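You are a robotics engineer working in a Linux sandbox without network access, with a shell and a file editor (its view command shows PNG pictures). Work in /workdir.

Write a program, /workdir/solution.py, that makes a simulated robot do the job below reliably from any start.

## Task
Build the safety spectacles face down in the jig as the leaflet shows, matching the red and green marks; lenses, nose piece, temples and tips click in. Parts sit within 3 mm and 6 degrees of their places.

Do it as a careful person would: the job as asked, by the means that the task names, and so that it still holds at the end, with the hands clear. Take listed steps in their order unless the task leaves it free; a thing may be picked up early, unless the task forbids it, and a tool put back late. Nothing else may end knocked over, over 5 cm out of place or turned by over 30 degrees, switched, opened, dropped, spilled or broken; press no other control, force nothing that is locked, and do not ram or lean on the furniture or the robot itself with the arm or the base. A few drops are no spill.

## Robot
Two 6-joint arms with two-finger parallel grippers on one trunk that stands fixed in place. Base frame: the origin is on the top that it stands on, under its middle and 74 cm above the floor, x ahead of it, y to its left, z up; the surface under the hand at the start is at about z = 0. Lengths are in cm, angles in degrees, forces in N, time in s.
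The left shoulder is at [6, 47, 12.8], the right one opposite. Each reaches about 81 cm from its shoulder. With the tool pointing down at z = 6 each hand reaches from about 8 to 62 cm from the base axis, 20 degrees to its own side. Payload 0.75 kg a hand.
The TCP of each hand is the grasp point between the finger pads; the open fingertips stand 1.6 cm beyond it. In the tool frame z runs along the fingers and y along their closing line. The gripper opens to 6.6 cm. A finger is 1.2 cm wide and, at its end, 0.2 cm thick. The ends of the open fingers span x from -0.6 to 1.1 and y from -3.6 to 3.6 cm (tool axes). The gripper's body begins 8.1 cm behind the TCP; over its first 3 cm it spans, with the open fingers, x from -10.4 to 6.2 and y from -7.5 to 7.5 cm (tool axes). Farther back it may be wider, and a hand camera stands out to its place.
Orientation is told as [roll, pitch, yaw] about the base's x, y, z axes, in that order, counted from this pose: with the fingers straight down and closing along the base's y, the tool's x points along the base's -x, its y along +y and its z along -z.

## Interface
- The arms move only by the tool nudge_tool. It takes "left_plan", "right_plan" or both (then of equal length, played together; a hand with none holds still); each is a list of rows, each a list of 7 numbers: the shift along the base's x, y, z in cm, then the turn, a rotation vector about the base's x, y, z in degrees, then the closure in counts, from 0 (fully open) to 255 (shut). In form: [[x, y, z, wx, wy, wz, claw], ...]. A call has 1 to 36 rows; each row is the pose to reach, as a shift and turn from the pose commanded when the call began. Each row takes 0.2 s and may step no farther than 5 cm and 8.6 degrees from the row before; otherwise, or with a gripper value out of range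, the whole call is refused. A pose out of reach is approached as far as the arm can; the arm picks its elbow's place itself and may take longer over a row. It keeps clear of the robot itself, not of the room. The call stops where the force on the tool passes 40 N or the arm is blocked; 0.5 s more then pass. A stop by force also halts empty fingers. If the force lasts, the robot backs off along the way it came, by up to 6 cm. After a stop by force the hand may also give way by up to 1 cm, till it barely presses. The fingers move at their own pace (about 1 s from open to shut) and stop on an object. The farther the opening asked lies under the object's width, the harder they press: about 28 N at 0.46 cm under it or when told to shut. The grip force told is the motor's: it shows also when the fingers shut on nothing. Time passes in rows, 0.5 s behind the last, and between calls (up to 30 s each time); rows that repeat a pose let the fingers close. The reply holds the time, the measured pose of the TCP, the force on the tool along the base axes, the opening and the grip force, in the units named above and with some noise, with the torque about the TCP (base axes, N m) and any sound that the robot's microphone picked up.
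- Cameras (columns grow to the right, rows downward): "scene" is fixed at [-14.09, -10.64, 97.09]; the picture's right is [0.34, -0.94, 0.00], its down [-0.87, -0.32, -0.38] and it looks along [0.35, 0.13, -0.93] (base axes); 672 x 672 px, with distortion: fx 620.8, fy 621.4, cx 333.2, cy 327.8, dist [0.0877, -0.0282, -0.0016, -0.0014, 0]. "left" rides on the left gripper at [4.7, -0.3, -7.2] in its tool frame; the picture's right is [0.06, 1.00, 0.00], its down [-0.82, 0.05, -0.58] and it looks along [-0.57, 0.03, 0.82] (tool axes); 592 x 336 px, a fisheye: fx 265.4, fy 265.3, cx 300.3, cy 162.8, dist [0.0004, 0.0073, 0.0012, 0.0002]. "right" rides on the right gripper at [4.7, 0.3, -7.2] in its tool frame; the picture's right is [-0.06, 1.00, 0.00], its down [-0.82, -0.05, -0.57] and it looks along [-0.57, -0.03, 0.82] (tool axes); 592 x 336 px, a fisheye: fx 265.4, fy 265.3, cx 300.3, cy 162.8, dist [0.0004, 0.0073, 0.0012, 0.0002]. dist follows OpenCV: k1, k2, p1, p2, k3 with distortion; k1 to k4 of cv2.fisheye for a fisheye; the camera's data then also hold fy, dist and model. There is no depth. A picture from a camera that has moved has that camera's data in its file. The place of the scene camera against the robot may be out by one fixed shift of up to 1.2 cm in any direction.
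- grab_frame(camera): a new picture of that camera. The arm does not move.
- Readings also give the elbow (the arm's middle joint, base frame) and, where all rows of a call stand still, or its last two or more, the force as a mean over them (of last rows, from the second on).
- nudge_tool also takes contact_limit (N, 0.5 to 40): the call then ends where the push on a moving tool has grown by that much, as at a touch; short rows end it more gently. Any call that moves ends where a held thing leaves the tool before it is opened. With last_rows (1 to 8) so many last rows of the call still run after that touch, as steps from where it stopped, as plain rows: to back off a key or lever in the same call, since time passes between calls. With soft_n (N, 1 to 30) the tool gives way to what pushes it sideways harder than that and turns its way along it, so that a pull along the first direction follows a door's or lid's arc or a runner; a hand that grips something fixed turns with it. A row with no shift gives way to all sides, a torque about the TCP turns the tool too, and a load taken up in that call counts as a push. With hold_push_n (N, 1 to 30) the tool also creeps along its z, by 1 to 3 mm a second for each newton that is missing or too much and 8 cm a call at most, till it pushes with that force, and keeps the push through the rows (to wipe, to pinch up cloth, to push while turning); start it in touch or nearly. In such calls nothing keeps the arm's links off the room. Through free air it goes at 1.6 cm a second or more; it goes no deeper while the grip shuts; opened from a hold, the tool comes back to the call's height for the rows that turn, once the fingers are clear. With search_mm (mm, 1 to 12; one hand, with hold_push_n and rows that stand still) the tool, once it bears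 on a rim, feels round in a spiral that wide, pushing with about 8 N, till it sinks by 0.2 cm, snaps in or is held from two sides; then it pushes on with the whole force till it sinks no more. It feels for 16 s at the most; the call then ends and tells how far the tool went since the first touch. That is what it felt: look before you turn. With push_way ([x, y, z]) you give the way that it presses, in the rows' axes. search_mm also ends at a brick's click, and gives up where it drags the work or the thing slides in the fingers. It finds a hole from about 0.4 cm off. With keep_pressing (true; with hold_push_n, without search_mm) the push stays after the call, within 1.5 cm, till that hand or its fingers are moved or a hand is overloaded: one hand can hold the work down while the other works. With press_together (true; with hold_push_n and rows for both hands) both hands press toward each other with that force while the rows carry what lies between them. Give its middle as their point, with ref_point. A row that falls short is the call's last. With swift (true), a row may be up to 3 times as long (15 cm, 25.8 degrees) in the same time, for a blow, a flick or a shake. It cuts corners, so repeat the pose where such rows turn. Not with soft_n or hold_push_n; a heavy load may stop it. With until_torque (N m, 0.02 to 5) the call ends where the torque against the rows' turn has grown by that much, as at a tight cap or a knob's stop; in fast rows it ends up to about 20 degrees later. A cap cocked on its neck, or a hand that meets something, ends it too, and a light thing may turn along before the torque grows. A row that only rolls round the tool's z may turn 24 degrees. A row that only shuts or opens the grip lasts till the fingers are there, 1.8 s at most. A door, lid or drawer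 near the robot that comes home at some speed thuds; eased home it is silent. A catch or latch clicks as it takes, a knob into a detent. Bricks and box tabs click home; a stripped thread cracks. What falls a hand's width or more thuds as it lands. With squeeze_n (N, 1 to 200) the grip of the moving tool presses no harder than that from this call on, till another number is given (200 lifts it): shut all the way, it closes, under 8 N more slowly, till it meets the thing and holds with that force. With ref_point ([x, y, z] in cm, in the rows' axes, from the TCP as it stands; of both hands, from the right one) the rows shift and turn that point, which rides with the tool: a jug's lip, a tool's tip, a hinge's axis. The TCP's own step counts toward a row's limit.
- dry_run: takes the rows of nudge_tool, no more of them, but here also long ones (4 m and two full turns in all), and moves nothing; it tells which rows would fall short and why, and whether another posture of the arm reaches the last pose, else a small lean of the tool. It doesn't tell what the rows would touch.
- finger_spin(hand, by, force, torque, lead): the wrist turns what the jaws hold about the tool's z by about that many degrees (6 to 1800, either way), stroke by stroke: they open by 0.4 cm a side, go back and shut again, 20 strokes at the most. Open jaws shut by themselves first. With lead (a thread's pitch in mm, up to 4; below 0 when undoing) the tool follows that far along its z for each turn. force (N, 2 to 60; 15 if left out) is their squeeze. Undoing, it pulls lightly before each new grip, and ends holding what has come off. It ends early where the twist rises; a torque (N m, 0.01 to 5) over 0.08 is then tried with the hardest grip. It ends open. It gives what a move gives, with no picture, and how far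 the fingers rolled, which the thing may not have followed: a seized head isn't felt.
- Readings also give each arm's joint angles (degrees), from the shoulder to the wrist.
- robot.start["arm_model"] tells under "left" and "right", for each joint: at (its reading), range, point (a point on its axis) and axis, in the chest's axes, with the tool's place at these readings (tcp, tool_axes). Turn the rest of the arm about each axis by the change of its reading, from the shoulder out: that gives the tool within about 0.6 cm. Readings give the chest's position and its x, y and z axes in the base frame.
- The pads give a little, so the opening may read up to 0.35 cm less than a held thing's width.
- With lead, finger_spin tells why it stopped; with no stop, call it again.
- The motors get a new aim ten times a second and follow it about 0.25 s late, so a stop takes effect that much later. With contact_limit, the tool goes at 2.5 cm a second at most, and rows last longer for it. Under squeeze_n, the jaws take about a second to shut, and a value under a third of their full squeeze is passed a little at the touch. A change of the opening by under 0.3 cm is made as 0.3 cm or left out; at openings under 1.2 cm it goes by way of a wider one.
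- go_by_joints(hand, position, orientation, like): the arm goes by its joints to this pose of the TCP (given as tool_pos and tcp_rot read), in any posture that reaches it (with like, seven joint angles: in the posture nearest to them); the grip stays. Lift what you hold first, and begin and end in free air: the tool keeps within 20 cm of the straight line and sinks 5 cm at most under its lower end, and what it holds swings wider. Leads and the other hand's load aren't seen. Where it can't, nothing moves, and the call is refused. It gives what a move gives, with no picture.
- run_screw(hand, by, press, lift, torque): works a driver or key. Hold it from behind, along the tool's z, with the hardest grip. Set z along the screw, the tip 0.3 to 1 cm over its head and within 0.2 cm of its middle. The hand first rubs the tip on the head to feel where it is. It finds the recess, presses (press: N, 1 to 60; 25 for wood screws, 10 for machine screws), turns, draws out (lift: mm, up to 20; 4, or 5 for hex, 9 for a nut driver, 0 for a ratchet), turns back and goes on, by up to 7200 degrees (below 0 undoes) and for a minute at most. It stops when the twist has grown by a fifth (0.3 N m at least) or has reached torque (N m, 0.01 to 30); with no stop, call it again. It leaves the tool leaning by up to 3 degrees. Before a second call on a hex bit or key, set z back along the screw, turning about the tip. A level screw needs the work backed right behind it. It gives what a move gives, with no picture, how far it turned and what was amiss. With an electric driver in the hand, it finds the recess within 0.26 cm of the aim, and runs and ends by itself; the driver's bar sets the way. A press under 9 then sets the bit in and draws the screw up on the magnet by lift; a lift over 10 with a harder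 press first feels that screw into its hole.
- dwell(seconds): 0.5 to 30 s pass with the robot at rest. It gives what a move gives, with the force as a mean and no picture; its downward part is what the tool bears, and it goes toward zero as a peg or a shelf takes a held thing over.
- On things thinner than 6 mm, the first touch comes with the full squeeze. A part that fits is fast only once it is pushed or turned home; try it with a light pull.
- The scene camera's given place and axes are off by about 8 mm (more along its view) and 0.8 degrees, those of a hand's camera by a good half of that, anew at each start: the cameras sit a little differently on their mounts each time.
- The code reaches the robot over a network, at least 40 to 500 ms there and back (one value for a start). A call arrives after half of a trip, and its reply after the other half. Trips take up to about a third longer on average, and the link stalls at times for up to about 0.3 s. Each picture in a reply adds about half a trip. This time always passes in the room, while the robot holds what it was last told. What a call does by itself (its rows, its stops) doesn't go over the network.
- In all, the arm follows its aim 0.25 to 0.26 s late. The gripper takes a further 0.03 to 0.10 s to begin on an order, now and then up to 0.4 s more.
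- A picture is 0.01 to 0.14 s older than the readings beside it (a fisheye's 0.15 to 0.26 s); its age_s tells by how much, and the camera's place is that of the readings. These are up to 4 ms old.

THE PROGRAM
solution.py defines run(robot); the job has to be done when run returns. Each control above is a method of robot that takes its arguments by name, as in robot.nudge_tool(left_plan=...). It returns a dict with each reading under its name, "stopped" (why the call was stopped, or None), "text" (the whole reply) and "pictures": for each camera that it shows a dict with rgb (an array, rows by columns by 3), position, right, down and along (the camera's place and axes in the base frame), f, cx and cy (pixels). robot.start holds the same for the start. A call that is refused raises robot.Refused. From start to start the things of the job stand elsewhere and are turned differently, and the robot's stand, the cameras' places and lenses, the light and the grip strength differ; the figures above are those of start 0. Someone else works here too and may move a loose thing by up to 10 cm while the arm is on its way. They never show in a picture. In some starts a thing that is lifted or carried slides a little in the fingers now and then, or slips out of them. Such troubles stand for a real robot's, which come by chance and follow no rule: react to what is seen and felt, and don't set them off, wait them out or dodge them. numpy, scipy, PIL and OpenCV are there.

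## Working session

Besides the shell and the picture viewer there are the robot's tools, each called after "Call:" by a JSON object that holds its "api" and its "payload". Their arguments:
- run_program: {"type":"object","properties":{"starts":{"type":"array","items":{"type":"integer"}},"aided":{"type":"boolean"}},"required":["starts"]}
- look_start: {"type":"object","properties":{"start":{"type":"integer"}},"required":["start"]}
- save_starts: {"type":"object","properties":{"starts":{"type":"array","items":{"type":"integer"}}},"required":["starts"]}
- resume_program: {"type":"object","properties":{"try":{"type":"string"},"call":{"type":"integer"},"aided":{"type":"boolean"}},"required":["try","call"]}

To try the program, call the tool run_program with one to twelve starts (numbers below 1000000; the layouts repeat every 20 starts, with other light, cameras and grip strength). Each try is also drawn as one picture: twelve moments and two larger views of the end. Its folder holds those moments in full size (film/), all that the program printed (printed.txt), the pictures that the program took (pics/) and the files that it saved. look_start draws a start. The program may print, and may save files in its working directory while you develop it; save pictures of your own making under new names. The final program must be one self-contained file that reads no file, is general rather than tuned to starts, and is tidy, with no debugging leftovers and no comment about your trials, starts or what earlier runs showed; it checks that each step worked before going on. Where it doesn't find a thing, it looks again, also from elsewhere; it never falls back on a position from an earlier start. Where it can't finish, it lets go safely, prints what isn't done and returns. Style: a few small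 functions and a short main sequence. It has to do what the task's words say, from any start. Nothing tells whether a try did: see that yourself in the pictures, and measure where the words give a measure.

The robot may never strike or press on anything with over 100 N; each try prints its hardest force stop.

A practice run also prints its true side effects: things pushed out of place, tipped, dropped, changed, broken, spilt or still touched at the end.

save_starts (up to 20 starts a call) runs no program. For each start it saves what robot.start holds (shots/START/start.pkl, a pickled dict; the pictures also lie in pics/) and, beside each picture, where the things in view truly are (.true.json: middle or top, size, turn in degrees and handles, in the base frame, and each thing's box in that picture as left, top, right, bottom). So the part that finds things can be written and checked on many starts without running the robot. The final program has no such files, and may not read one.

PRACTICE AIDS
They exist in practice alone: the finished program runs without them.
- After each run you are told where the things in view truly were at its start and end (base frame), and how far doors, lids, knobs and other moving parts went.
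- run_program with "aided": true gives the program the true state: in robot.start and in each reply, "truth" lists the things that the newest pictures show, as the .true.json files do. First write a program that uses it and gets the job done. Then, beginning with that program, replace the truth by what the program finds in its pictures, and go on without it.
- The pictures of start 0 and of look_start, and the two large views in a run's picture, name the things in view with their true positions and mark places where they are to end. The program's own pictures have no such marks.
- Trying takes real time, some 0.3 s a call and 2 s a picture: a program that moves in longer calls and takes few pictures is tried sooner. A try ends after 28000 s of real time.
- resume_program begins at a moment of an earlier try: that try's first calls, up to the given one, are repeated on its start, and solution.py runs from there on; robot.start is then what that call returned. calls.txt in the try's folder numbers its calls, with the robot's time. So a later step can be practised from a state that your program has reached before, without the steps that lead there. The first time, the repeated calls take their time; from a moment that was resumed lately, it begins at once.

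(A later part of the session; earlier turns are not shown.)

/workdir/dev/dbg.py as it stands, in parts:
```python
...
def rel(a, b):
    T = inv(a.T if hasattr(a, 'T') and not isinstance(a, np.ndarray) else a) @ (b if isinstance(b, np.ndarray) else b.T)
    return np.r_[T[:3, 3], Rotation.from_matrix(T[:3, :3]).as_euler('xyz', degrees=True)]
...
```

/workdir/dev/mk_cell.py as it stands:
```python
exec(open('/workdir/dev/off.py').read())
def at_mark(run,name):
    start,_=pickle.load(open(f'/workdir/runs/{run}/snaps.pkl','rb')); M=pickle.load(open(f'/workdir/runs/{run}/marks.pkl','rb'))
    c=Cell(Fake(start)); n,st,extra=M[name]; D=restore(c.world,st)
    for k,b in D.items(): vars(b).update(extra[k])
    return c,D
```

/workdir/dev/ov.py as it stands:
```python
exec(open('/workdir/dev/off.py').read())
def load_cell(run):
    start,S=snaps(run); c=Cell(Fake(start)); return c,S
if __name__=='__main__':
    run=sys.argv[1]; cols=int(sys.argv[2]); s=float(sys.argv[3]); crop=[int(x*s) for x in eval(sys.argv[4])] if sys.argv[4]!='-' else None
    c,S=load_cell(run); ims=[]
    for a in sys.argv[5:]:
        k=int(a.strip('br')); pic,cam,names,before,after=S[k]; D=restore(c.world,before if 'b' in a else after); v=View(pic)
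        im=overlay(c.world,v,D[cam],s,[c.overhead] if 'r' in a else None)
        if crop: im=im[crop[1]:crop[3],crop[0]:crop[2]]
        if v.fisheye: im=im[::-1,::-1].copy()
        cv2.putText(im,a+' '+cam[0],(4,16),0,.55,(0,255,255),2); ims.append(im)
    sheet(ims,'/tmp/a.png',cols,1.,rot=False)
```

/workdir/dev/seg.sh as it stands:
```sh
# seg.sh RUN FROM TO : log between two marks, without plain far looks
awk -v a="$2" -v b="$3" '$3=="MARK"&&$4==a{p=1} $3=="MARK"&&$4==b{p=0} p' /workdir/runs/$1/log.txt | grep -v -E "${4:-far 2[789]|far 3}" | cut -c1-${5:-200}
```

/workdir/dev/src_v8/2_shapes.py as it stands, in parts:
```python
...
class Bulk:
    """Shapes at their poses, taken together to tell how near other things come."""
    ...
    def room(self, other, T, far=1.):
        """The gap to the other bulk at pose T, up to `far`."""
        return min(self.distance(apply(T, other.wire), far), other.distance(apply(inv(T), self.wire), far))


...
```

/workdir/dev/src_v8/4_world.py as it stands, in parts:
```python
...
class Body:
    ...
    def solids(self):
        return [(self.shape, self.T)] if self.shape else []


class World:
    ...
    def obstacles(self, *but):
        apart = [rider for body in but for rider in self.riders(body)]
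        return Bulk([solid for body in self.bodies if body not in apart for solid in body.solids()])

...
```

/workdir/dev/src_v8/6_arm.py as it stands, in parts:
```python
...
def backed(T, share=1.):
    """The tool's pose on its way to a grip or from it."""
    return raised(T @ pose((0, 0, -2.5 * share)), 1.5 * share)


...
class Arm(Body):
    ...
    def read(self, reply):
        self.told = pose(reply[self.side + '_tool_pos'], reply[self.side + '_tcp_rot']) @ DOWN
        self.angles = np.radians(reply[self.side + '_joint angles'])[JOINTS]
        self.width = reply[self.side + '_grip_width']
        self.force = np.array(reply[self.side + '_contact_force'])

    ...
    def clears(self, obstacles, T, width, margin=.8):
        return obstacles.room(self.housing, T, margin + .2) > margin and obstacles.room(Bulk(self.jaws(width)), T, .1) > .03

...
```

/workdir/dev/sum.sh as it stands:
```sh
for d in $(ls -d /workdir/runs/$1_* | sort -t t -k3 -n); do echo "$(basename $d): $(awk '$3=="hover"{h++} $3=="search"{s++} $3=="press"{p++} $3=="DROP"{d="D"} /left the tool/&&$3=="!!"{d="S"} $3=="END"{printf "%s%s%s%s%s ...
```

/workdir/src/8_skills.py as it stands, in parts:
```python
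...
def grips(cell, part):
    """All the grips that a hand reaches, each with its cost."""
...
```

```bash
cd /workdir; sh dev/sum.sh 037 | cut -c1-300; grep -h '!!' runs/037_start116/log.txt | grep -v -E 'snap|click' | cut -c1-160; sh dev/seg.sh 037_start95 redshi0 redshi3 ' 0.0s|recover|TROUBLE red' 240 | head -60
```

```text
037_start87: fra+@120 redlen+@279 grelen+@429 nospie-@563 nospie+@720 redtem+@828 gretem+@932 greshi+@1052 redshi+@1179 redtip+@1304 gretip+3@1469 
037_start95: fra+@118 redlen+@280 grelen+@429 nospie+@595 redtem+@719 gretem+@817 greshi+@943 redshi-@972 redshi-S@1074 redshi-@1179 redshi-@1210 redshi-@1268 redshi-@1314 redshi-@1362 redshi-@1407 redshi-@1465 redshi-@1496 redshi-@1524 redshi-@1562 
037_start96: fra+@114 redlen+2@276 grelen+@414 nospie+@565 gretem+2@698 redtem+@816 greshi+@944 redshi+@1035 redtip+@1172 gretip+@1270 
037_start100: fra+@122 redlen+@277 grelen+@419 nospie+@558 gretem+@674 redtem+2@855 greshi+@986 redshi+@1098 redtip+@1218 gretip+@1317 
037_start101: fra+@139 redlen+@318 grelen+@485 nospie+@733 redtem+3@964 gretem+@1073 greshi+@1209 redshi+@1336 redtip+@1491 gretip+@1624 
037_start104: fra+@137 redlen+@290 grelen+@439 nospie-@550 nospie+2@731 gretem+@855 redtem+@996 greshi+@1171 redshi+@1309 redtip+@1449 gretip+@1583 
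037_start106: fra+@143 redlen+@338 grelen+@540 nospie-@683 nospie+@804 gretem+@900 redtem+@1033 greshi+@1158 redshi+@1294 redtip-@1317 redtip-@1349 redtip-@1380 redtip-@1412 gretip+@1548 redtip-@1602 redtip+@1712 
037_start107: fra+@117 redlen+@271 grelen-S@331 grelen-@419 grelen-@503 grelen-S@559 grelen-@620 grelen+@737 nospie-@863 nospie+@1003 redtem+@1118 gretem+@1207 greshi+@1334 redshi+@1463 redtip+@1588 gretip+@1692 
037_start112: fra+@120 redlen+@273 grelen+@415 nospie+2@689 gretem+@792 redtem+@902 greshi+@1007 redshi-@1036 redshi+@1185 gretip+@1287 redtip-@1379 redtip+@1507 
037_start115: fra+@137 redlen+@310 grelen+@461 nospie+@601 redtem+@719 gretem+@827 greshi+@952 redshi+@1074 redtip+2@1236 gretip+@1352 
037_start116: fra+@118 redlen+@262 grelen+@406 nospie+4@659 fra+@748 gretem+@850 redtem+2@1010 greshi+@1153 redshi+2@1314 redtip+@1446 gretip+2@1577 
037_start119: fra+@129 redlen+@311 grelen+@475 nospie+@621 gretem+2@754 redtem+@877 greshi+@1017 redshi+@1139 redtip+@1283 gretip+@1398 
 343   555    !! None stopped in row 1 (left hand): the force on the tool passed its limit at 42 N (the readings are from after the stop); the commanded pose is
 573   943 MARK redshi0
 581   969    look 132 r 1.8s ben:0.83 fra:0.68 greshi:0.25 redshi:0.41  |redshi moved [ 0.09  0.01 -0.   -0.09 -0.13  0.02]
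 583   972    look 133 r 1.7s ben:0.81 fra:0.83 greshi:0.28 redshi:0.30  |redshi moved [ 0.02 -0.01 -0.01 -0.03 -0.07  0.  ]
 583   972   take TROUBLE it is not where it was
 583   972 END redshi False [ -3.71 -24.63  -2.68   0.05  -0.97  -0.59] (err [ 0.14 -0.07  0.01] tilt 0 yaw -90.0 z 3.2) frame [ 0.03 -0.06  0.05 -0.    0.2  -0.1 ] (err [-0.44  0.15  0.05] tilt 0 yaw -90.0 z 3.6)
 583   972 MARK redshi1
 586   986   face r True far 17 az -18 el 67
 587   986    look 134 r 0.5s ben:0.90 fra:0.95 
 589   995   face r True far 17 az -100 el 38
 590   995    look 135 r 0.7s ben:0.86 fra:0.77 greshi:0.56 
 591  1002   face r True far 18 az -101 el 68
 592  1002    look 136 r 0.6s ben:0.87 fra:0.71 redlen:0.14 nospie:0.59 greshi:0.48 
 592  1002   recognise (array([ 28.46, -10.36,   1.39,   2.19,  -8.37,  -2.28]), '0.17') redshi [ -3.69 -24.64  -2.68   0.05  -0.96  -0.52] (err [ 0.13 -0.08  0.01] tilt 0 yaw -90.0 z 3.2)
 594  1013   face r True far 17 az 179 el 55
 595  1013    look 152 r 0.6s ben:0.88 fra:0.87 
 595  1013   recognise (array([ 28.24, -10.35,   1.54,   2.18,  -3.43,  -0.95]), '0.21') redshi [ -3.69 -24.64  -2.68   0.05  -0.95  -0.51] (err [ 0.13 -0.08  0.01] tilt 0 yaw -90.0 z 3.2)
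 595  1013   examine True redshi [ -3.69 -24.6   -2.57   2.21  -3.18  -0.3 ] (err [ 0.07 -0.11  0.06] tilt 0 yaw -90.0 z 3.2) [ 28.21 -10.42   1.5 ]
 602  1044    look 157 l 0.6s ben:1.00 redshi:0.63  |redshi moved [ 0.05 -0.11 -0.07 -4.66  1.9   1.15]
 604  1046    look 158 l 0.5s ben:1.00 redshi:0.62  |redshi moved [ 0.05  0.03  0.05  0.09  0.05 -0.23]
 615  1057    go True 11 [-0.05 -0.07  0.    0.06 -0.17  0.1 ] [-2.  2. -1.]
 621  1064    look 159 l 0.2s ben:1.00 redshi:0.95  |redshi moved [-0.02  0.02  0.01  0.63 -0.12 -0.55] |fra moved [-0.07 -0.02 -0.03  0.08  0.13  0.02] |redtem moved [-0.07 -0.02 -0.02  0.08  0.13  0.02]
 621  1064   take redshi [ -3.73 -24.64   1.18  -2.1   -1.51   0.42] (err [ 0.01 -0.04 -0.05] tilt 0 yaw -89.0 z 7.1) inhand [-0.13  0.02 -0.02  0.01 -1.   -0.27] grip left direct w4.02 open 5.4 [ -1.4  -0.2   0.5   0.  -30.  -90. ]
 623  1074    !! thud stopped in row 11 (left hand): the held thing left the tool; the commanded pose is now the measured one
 623  1074 END redshi False [ 0.03 -1.62 15.45 -1.55  0.32 -0.62] (err [ 0.29 12.72 15.46] tilt 2 yaw -91.0 z 5.9) frame [ 0.03 -0.06  0.05 -0.01  0.21 -0.18] (err [-0.42  0.14  0.07] tilt 0 yaw -90.0 z 3.6)
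 627  1079 MARK redshi2
 632  1096   face l True far 17 az -120 el 68
 633  1096    look 160 l 0.4s ben:0.99 fra:0.92 
 634  1101   face l True far 17 az -160 el 40
 635  1101    look 161 l 0.6s ben:0.84 fra:0.95 
 637  1110   face l True far 18 az 140 el 40
 638  1110    look 162 l 0.5s ben:0.91 fra:0.97 
 638  1110   recognise redshi [ 0.05 -1.62 15.44 -1.48  0.16 -0.82] (err [ 0.31 12.73 15.45] tilt 2 yaw -91.0 z 5.9)
 642  1128   face l True far 17 az 59 el 68
 643  1128    look 163 l 0.8s ben:0.99 fra:0.99 
 643  1128   recognise redshi [ 0.05 -1.62 15.44 -1.49  0.18 -0.82] (err [ 0.31 12.72 15.45] tilt 2 yaw -91.0 z 5.9)
 643  1128   examine False redshi [ 0.05 -1.62 15.44 -1.49  0.18 -0.82] (err [ 0.31 12.72 15.45] tilt 2 yaw -91.0 z 5.9) [31.84 12.6   3.  ]
 646  1142    look 164 s 0.1s ben:0.99 
 648  1152   face r True far 17 az -140 el 51
 649  1152    look 165 r 0.5s ben:0.81 fra:0.89 
 652  1170   face r True far 17 az 138 el 53
 653  1170    look 166 r 0.1s ben:1.00 
 656  1179   face r True far 21 az 75 el 84
 657  1179    look 167 r 0.3s ben:0.96 fra:0.95 
 657  1179   recognise (array([  44.3 ,   -7.46,    0.11,  -20.42,    4.41, -106.25]), '0.30') redshi [ 0.06 -1.63 15.44 -1.49  0.19 -0.82] (err [ 0.31 12.72 15.45] tilt 2 yaw -91.0 z 5.9)
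 657  1179   examine True redshi [  13.76  -19.42   -1.82 -151.07   36.75   93.03] (err [-0.13  0.09  0.21] tilt 125 yaw 168.0 z 1.5) [44.47 -6.75  0.68]
 657  1179   take TROUBLE there is no room to grip it
 657  1179 END redshi False [  13.76  -19.42   -1.82 -151.07   36.75   93.03] (err [-0.13  0.09  0.21] tilt 125 yaw 168.0 z 1.5) frame [ 0.04 -0.05  0.05 -0.    0.18 -0.23] (err [-0.38  0.18  0.06] tilt 0 yaw -90.0 z 3.6)
```

```bash
cd /workdir; sh dev/seg.sh 037_start106 redtip0 zzz ' 0.0s|recover|TROUBLE red|sink|face' 240 | head -50;  sh dev/seg.sh 037_start112 redshi0 redtip0 ' 0.0s|recover|TROUBLE red|sink|face' 200 | head -14
```

```text
 710  1294 MARK redtip0
 714  1317   take TROUBLE no clear way for the right hand
 714  1317 END redtip False [  4.1  -39.67 -11.37  -1.81  -3.32  -0.16] (err [-0.98 -0.    0.27] tilt 3 yaw -90.0 z 4.0) frame [-0.05 -0.07  0.06  0.04 -0.04  0.42] (err [ 0.26  0.29 -0.13] tilt 6 yaw -89.0 z 3.8)
 714  1317 MARK redtip1
 715  1349   take TROUBLE no clear way for the right hand
 715  1349 END redtip False [  4.1  -39.67 -11.37  -1.81  -3.32  -0.16] (err [-0.88 -0.    0.27] tilt 3 yaw -90.0 z 4.0) frame [-0.05 -0.07  0.06  0.04 -0.04  0.42] (err [ 0.16  0.29 -0.13] tilt 5 yaw -89.0 z 3.8)
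 715  1349 MARK redtip2
 716  1380   take TROUBLE no clear way for the right hand
 716  1380 END redtip False [  4.1  -39.67 -11.37  -1.81  -3.32  -0.16] (err [-0.88 -0.    0.27] tilt 3 yaw -90.0 z 4.0) frame [-0.05 -0.07  0.06  0.04 -0.04  0.42] (err [ 0.16  0.29 -0.13] tilt 5 yaw -89.0 z 3.8)
 716  1380 MARK redtip3
 717  1412   take TROUBLE no clear way for the right hand
 717  1412 END redtip False [  4.1  -39.67 -11.37  -1.81  -3.32  -0.16] (err [-0.88 -0.    0.27] tilt 3 yaw -90.0 z 4.0) frame [-0.05 -0.07  0.06  0.04 -0.04  0.42] (err [ 0.16  0.29 -0.13] tilt 5 yaw -89.0 z 3.8)
 717  1412 MARK gretip0
 723  1473    look 158 r 1.1s ben:0.87 fra:0.92 gretip:0.71  |gretip moved [ 0.    0.2   0.08 -0.08 -0.23 -0.08]
 725  1476    look 159 r 1.1s ben:0.89 fra:0.96 gretip:0.82  |gretip moved [ 0.15  0.03  0.19  0.9  -0.32  0.49]
 729  1481    go True 4 [ 0.05  0.01  0.01 -0.09 -0.23  0.23] [ 2.  0. -3.]
 734  1486    look 160 r 1.5s ben:0.84 fra:0.86 gretem:1.00 greshi:0.57 gretip:0.59  |gretip moved [ 0.03 -0.01  0.05 -0.72  1.32 -0.89] |fra moved [-0.07 -0.01 -0.12 -0.1  -0.06  0.15] |gretem moved [-0.05 -0.   -0.1  -0.1  -0.06  0.18]
 734  1486   take gretip [  4.18 -20.19  -7.57  -0.55  -2.2   -0.67] (err [-0.04  0.02  0.02] tilt 2 yaw -90.0 z 7.8) inhand [-0.04  0.01 -0.01 -0.09  1.39 -0.98] grip right direct w0.61 open 2.0 [ -0.3   0.    0.8   0.  -40.  180. ]
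 740  1507    look 161 r 0.5s ben:1.00 gretem:1.00 gretip:0.63  |gretip moved [ 0.04  0.    0.01  0.22 -1.15 -0.21] |fra moved [-0.11  0.01 -0.06 -0.05  0.16  0.18] |gretem moved [-0.09  0.01 -0.06 -0.05  0.16  0.2 ]
 741  1507    look 162 l 0.2s ben:0.99 gretem:1.00 gretip:0.92  |gretip moved [-0.13  0.06 -0.36  0.27 -0.03 -0.01] |fra moved [ 0.02  0.13 -0.27  0.26 -0.12 -0.09] |gretem moved [ 0.01  0.13 -0.3   0.25 -0.1  -0.06]
 750  1517    look 163 r 0.6s ben:1.00 gretem:1.00 gretip:0.60  |gretip moved [ 0.   -0.   -0.    0.03  0.11 -0.02] |fra moved [-0.03  0.03  0.01  0.11  0.08 -0.05] |gretem moved [-0.04  0.03 -0.    0.11  0.08 -0.03]
 751  1517    look 164 l 0.2s ben:1.00 gretem:0.99 gretip:0.90  |gretip moved [-0.16 -0.05 -0.01 -0.11  0.08 -0.14] |fra moved [-0.08 -0.07  0.01 -0.11  0.04 -0.13] |gretem moved [-0.09 -0.07  0.02 -0.11  0.04 -0.12]
 760  1528   hover gretip [ 0.04  0.02  1.92  0.21  0.2  -0.03] (err [ 0.    0.03 -0.02] tilt 2 yaw -89.0 z 17.4)
 774  1542    !! snap None
 774  1542   plug r w0.61 gretip [ 0.02  0.05 -0.03  0.99  0.19 -0.45] (err [-0.05  0.13  0.03] tilt 2 yaw -89.0 z 15.4)
 780  1548    look 165 r 0.3s ben:0.98 fra:0.91 gretem:1.00  |fra moved [ 0.07  0.06 -0.01  0.03  0.01 -0.22] |gretem moved [ 0.04  0.06 -0.01  0.04  0.   -0.21]
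 781  1548    look 166 l 0.2s ben:1.00 gretem:1.00  |fra moved [-0.05 -0.01 -0.01 -0.01 -0.01 -0.23] |gretem moved [-0.08 -0.01 -0.01 -0.   -0.   -0.19]
 781  1548   leave gretip [ 0.   -0.   -0.    0.21 -0.1   0.04] (err [-0.07  0.    0.05] tilt 1 yaw -89.0 z 15.4)
 781  1548 END gretip True [ 0.   -0.   -0.    0.21 -0.1   0.04] (err [-0.07  0.    0.05] tilt 1 yaw -89.0 z 15.4) frame [-0.06 -0.05  0.06  0.04 -0.05  0.18] (err [0.18 0.22 0.07] tilt 0 yaw -90.0 z 3.6)
 781  1548 MARK redtip4
 788  1576    look 167 r 0.8s ben:0.97 fra:0.71 nospie:0.00 greshi:0.33 redtip:1.00  |redtip moved [-0.13  0.22  0.08 -0.29 -0.65 -0.38]
 790  1579    look 168 r 0.9s ben:0.98 fra:0.00 nospie:0.43 redtip:0.93  |redtip moved [-0.02 -0.04 -0.01 -0.17 -0.14  0.04]
 804  1594    go False 14 [-0.42  0.13 -1.35 -0.4  -0.5   1.24] [-1. -0.  2.]
 809  1602   take TROUBLE the fingers missed it
 809  1602 END redtip False [  4.22 -39.71 -11.4   -1.25  -3.13   0.19] (err [-0.3   0.01 -0.03] tilt 3 yaw -90.0 z 4.0) frame [-0.05 -0.03  0.06  0.03 -0.04  0.11] (err [0.19 0.27 0.08] tilt 0 yaw -90.0 z 3.6)
 809  1602 MARK redtip5
 815  1622    look 169 r 0.2s ben:0.98 redtip:0.88  |redtip moved [-0.07  0.13 -0.24  0.48 -3.07  0.08]
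 818  1625    look 170 r 0.3s ben:0.88 redtip:0.70  |redtip moved [ 0.08 -0.03  0.09  0.14 -0.05  0.15]
 822  1630    go True 4 [-0.05 -0.04 -0.04  0.25  0.17  0.26] [ 0.  1. -3.]
 827  1635    look 171 r 0.5s ben:1.00 redtip:0.53  |redtip moved [ 0.03  0.02 -0.16 -0.73  3.77  0.47] |fra moved [-0.16 -0.   -0.04 -0.03  0.18  0.16] |redtem moved [-0.17 -0.   -0.05 -0.03  0.18  0.16]
 827  1635   take redtip [  4.5  -39.59  -8.12  -1.82  -2.77   1.01] (err [-0.18  0.13 -0.34] tilt 2 yaw -90.0 z 7.6) inhand [ 0.04 -0.06 -0.3  -0.69 -3.79  0.86] grip right direct w0.61 open 2.0 [ 0.  -0.   0.7 -0.  -5.   0. ]
 834  1662    look 172 r 2.0s ben:0.98 fra:0.92 redtem:1.00 redtip:0.55  |redtip moved [-0.05  0.01  0.02 -0.15  0.3   0.1 ] |fra moved [ 0.14  0.02  0.1  -0.3  -1.05 -0.14] |redtem moved [ 0.15  0.02  0.08 -0.32 -1.04 -0.15]
 835  1662    look 173 l 0.5s ben:0.98 fra:0.97 redtem:1.00 redtip:0.74  |redtip moved [-0.18  0.05  0.27  0.02 -1.1   0.17] |fra moved [ 0.05  0.08  0.    0.14 -0.13  0.06] |redtem moved [ 0.04  0.08  0.02  0.13 -0.11  0.04]
 843  1673    look 174 r 1.3s ben:0.98 fra:0.90 redtem:1.00 redtip:0.85  |redtip moved [ 0.1   0.01 -0.19  1.28  0.95 -0.14] |fra moved [-0.    0.01 -0.04  0.07 -0.16  0.04] |redtem moved [-0.01  0.   -0.03  0.03 -0.15  0.02]
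 844  1673    look 175 l 1.2s ben:0.97 fra:0.92 redtem:1.00 redtip:1.00  |redtip moved [-0.22 -0.01  0.23  0.01 -3.87 -0.04] |fra moved [-0.04 -0.01 -0.05  0.03  0.09 -0.05] |redtem moved [-0.03 -0.01 -0.04  0.03  0.1  -0.06]
 856  1688   hover redtip [ 0.03 -0.07  1.93  1.12 -2.62 -0.22] (err [-0.15  0.02 -0.06] tilt 1 yaw -91.0 z 17.4)
 873  1706    !! snap None
 873  1706   plug r w0.59 redtip [ 0.04  0.03 -0.04  3.   -3.43 -0.74] (err [-0.1   0.03 -0.14] tilt 2 yaw -91.0 z 15.5)
 879  1712    look 176 r 0.7s ben:0.99 fra:0.94 redtem:1.00  |fra moved [-0.06 -0.08 -0.02  0.02 -0.05  0.24] |redtem moved [-0.09 -0.08 -0.02  0.01 -0.05  0.05]
 880  1712    look 177 l 0.6s ben:0.98 fra:0.95 redtem:0.98  |fra moved [-0.03 -0.07 -0.03 -0.06 -0.   -0.05] |redtem moved [-0.02 -0.07 -0.04 -0.06  0.01 -0.06]
 633  1007 MARK redshi0
 640  1032    look 141 r 1.5s ben:0.84 fra:0.71 greshi:0.25 redshi:0.46  |redshi moved [ 0.01 -0.07 -0.25 -0.37  0.05 -0.2 ]
 643  1036    look 142 r 1.7s ben:0.61 fra:0.36 greshi:0.37 redshi:0.26  |redshi moved [-0.04  0.03  0.18  0.37 -0.1   0.1 ]
 643  1036   take TROUBLE it is not where it was
 643  1036 END redshi False [ -3.07 -24.78  -2.71  -0.28   0.24   1.58] (err [ 0.14 -0.16  0.11] tilt 0 yaw -90.0 z 3.2) frame [ 0.02 -0.03  0.05  0.03 -0.15 -0.3 ] (err [-0.25  0.28 -0.06] tilt 0 yaw
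 643  1036 MARK redshi1
 647  1050    look 143 r 0.6s ben:0.91 fra:0.94 
 649  1056    look 144 r 0.7s ben:0.86 fra:0.88 greshi:0.37 
 652  1066    look 145 r 0.7s ben:0.85 fra:0.89 
 652  1066   recognise (array([ 18.4 , -15.19,   1.46,   3.1 ,  -3.37,  -1.61]), '0.49') redshi [ -3.06 -24.78  -2.72  -0.27   0.22   1.61] (err [ 0.14 -0.16  0.12] tilt 0 yaw -90.0 z 3.2)
 652  1066    look 156 r 0.1s redshi:0.30 
 652  1066   examine True redshi [ -3.04 -24.61  -2.68   7.37  -2.61   1.2 ] (err [ 0.08 -0.23  0.07] tilt 0 yaw -90.0 z 3.2) [ 18.27 -15.26   1.45]
 658  1083    look 161 r 1.5s ben:0.83 fra:0.70 greshi:0.27 redshi:0.66  |redshi moved [ 0.09  0.13  0.02  2.11  1.12 -1.34]
 660  1086    look 162 r 1.7s ben:0.80 fra:0.72 greshi:0.13 redshi:0.69  |redshi moved [ 0.08  0.07 -0.1   0.63  0.19 -0.74]
```

```bash
cd /workdir; export OMP_NUM_THREADS=1 OPENBLAS_NUM_THREADS=1; grep -E 'examine True|recognise \(' runs/037_start95/log.txt | tail -16 | cut -c1-200; cat > /tmp/p.py <<'E'
exec(open('/workdir/dev/mk_cell.py').read())
from collections import Counter
for m in ('redshi3','redshi4','redshi6'):
    c,D=at_mark('037_start95',m); p=D['red side shield']; p.shape=p.model
    print(m,rel(np.eye(4),p.T), 'leaflet',rel(np.eye(4),c.leaflet.T))
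    others=c.world.obstacles(p,*c.hands); own=Bulk([(p.shape,np.eye(4))]); why=Counter()
    leaf=Bulk(c.leaflet.solids()); rest=c.world.obstacles(p,c.leaflet,*c.hands)
    for g in grips(c,p):
        h,pick=g.hand,p.T@g.T
        why[(h.side,g.pinch.width,bool(g.slide),'leafH' if not all(leaf.room(h.housing,T,1)>.8 for T in(pick,backed(pick))) else 'leafF' if not all(h.clears(leaf,T,g.opening) for T in(pick,backed(pick))) else 'restH' if not all(rest.room(h.housing,T,1)>.8 for T in(pick,backed(pick))) else 'restF' if not all(h.clears(rest,T,g.opening) for T in(pick,backed(pick))) else 'own' if not h.clears(own,g.T,g.pinch.width+.3) else 'ok')]+=1
    for k in sorted(why): print('  ',k,why[k])
E
time python /tmp/p.py; cat dev/zv.py | head -20
```

```text
 699  1314   recognise (array([  44.44,   -7.45,    0.19,  -12.49,    1.79, -108.06]), '0.29') redshi [  14.06  -19.44   -2.17 -129.88   29.56  107.53] (err [ 0.16  0.07 -0.02] tilt 125 yaw 168.0 z 1.
 699  1314   examine True redshi [  13.92  -19.37   -2.05 -141.52   35.86   97.92] (err [-0.04  0.16  0.09] tilt 125 yaw 168.0 z 1.5) [46.05 -4.91  1.91]
 710  1362   recognise (array([  44.57,   -7.58,    0.27,    0.7 ,   -7.61, -110.88]), '0.19') redshi [  13.92  -19.37   -2.05 -141.52   35.86   97.91] (err [-0.04  0.16  0.09] tilt 125 yaw 168.0 z 1.
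 710  1362   examine True redshi [  13.92  -19.45   -2.06 -139.42   34.31  101.07] (err [0.02 0.06 0.07] tilt 125 yaw 168.0 z 1.5) [45.91 -4.86  2.04]
 721  1395   recognise (array([  44.44,   -7.71,    0.4 ,   -5.15,  -17.02, -104.99]), '0.30') redshi [  13.92  -19.45   -2.05 -139.42   34.31  101.06] (err [0.02 0.06 0.07] tilt 125 yaw 168.0 z 1.5)
 724  1407   recognise (array([44.85, -5.27,  0.06, 30.34,  8.38, 74.61]), '0.25') redshi [  13.91  -19.45   -2.05 -139.41   34.3   101.06] (err [0.02 0.06 0.07] tilt 125 yaw 168.0 z 1.5)
 724  1407   examine True redshi [  13.99  -19.35   -2.19 -134.51   33.48  103.73] (err [0.07 0.16 0.  ] tilt 125 yaw 168.0 z 1.5) [45.91 -4.94  2.04]
 734  1449   recognise (array([  45.13,   -7.46,    0.  ,   29.56,    7.85, -109.77]), '0.27') redshi [  13.99  -19.35   -2.18 -134.52   33.47  103.72] (err [0.07 0.16 0.  ] tilt 125 yaw 168.0 z 1.5)
 738  1465   recognise (array([  44.31,   -7.41,    0.19,  -24.13,    7.72, -105.92]), '0.22') redshi [  13.99  -19.35   -2.19 -134.52   33.46  103.72] (err [ 0.07  0.16 -0.  ] tilt 125 yaw 168.0 z 1.
 738  1465   examine True redshi [  13.96  -19.42   -2.09 -138.62   34.55  101.01] (err [0.04 0.1  0.05] tilt 125 yaw 168.0 z 1.5) [45.98 -4.84  1.92]
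 747  1496   recognise (array([  45.96,   -4.94,    1.78, -128.63,   30.13,  109.61]), '0.23') redshi [  13.96  -19.42   -2.09 -138.62   34.55  101.02] (err [0.04 0.1  0.05] tilt 125 yaw 168.0 z 1.5)
 747  1496   examine True redshi [  14.11  -19.46   -2.2  -129.47   29.5   107.71] (err [ 0.21  0.06 -0.04] tilt 125 yaw 168.0 z 1.5) [45.95 -4.91  2.01]
 756  1524   recognise (array([  44.35,   -7.61,    0.48,  -25.29,   -8.57, -100.75]), '0.35') redshi [  14.11  -19.46   -2.2  -129.48   29.5   107.7 ] (err [ 0.21  0.05 -0.04] tilt 125 yaw 168.0 z 1.
 756  1524   examine True redshi [  13.97  -19.33   -2.29 -129.81   35.22  107.66] (err [0.08 0.16 0.04] tilt 125 yaw 168.0 z 1.5) [46.1  -4.95  1.9 ]
 767  1562   recognise (array([  45.9 ,   -4.91,    1.8 , -136.04,   35.68,  102.85]), '0.30') redshi [  13.98  -19.34   -2.29 -129.87   35.26  107.59] (err [0.09 0.15 0.04] tilt 125 yaw 168.0 z 1.5)
 767  1562   examine True redshi [  14.    -19.47   -2.12 -135.16   31.92  104.61] (err [0.12 0.03 0.  ] tilt 125 yaw 168.0 z 1.5) [45.95 -4.82  1.81]
redshi3 [  45.73   -4.92    2.25 -150.47   36.71   94.31] leaflet [ 47.89   6.05   0.3   -0.04  -0.45 -10.15]
   ('left', 3.6, False, 'leafF') 16
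   ('left', 3.6, False, 'restH') 8
   ('left', 4.02, False, 'leafF') 102
   ('left', 4.02, False, 'leafH') 36
   ('right', 0.78, False, 'leafH') 96
   ('right', 3.6, False, 'leafF') 35
   ('right', 3.6, False, 'leafH') 54
   ('right', 3.6, False, 'restH') 7
   ('right', 4.02, False, 'leafF') 48
redshi4 [  45.81   -4.86    2.23 -162.48   42.04   81.51] leaflet [ 47.9    6.06   0.3   -0.04  -0.46 -10.14]
   ('left', 3.6, False, 'leafF') 4
   ('left', 3.6, False, 'restH') 2
   ('left', 4.02, False, 'leafF') 12
   ('left', 4.02, False, 'leafH') 48
   ('right', 0.78, False, 'leafH') 120
   ('right', 3.6, False, 'leafF') 29
   ('right', 3.6, False, 'leafH') 54
   ('right', 3.6, False, 'restH') 7
redshi6 [  45.91   -4.86    2.04 -140.95   35.79   99.18] leaflet [ 47.9    6.05   0.31  -0.05  -0.45 -10.13]
   ('left', 3.6, False, 'leafF') 42
   ('left', 4.02, False, 'leafF') 108
   ('left', 4.02, False, 'leafH') 36
   ('right', 0.78, False, 'leafH') 84
   ('right', 3.6, False, 'leafF') 108
   ('right', 3.6, False, 'leafH') 90
   ('right', 4.02, False, 'leafF') 60
# zv.py cols half scale RUN:part:k,k[r|b] ... : zoomed crops round a part
exec(open('/workdir/dev/ov.py').read().split("if __name__")[0])
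cols=int(sys.argv[1]); half=int(sys.argv[2]); s=float(sys.argv[3]); ims=[]
for a in sys.argv[4:]:
    run,name,ks=a.split(':'); c,S=load_cell(run); p=[p for p in c.parts if short(p.name)==name][0]
    for k in ks.split(','):
        pic,cam,names,before,after=S[int(k.strip('br'))]; D=restore(c.world,before if 'b' in k else after); v=View(pic)
        im=overlay(c.world,v,D[cam],s,[c.overhead] if 'r' in k else None)
        m=np.clip(v.project(apply(inv(D[cam].T)@p.T,np.zeros((1,3))))[0],half,v.size-half)
        x,y=((m-half)*s).astype(int); n=int(2*half*s); im=im[y:y+n,x:x+n]
        im=im[::-1,::-1].copy() if v.fisheye else im.copy()
        cv2.putText(im,run[-2:]+':'+k+' '+cam[0],(4,16),0,.55,(0,255,255),2); ims.append(im)
sheet(ims,'/tmp/a.png',cols,1.,rot=False)
real	0m4.261s
user	0m2.831s
sys	0m0.484s
```

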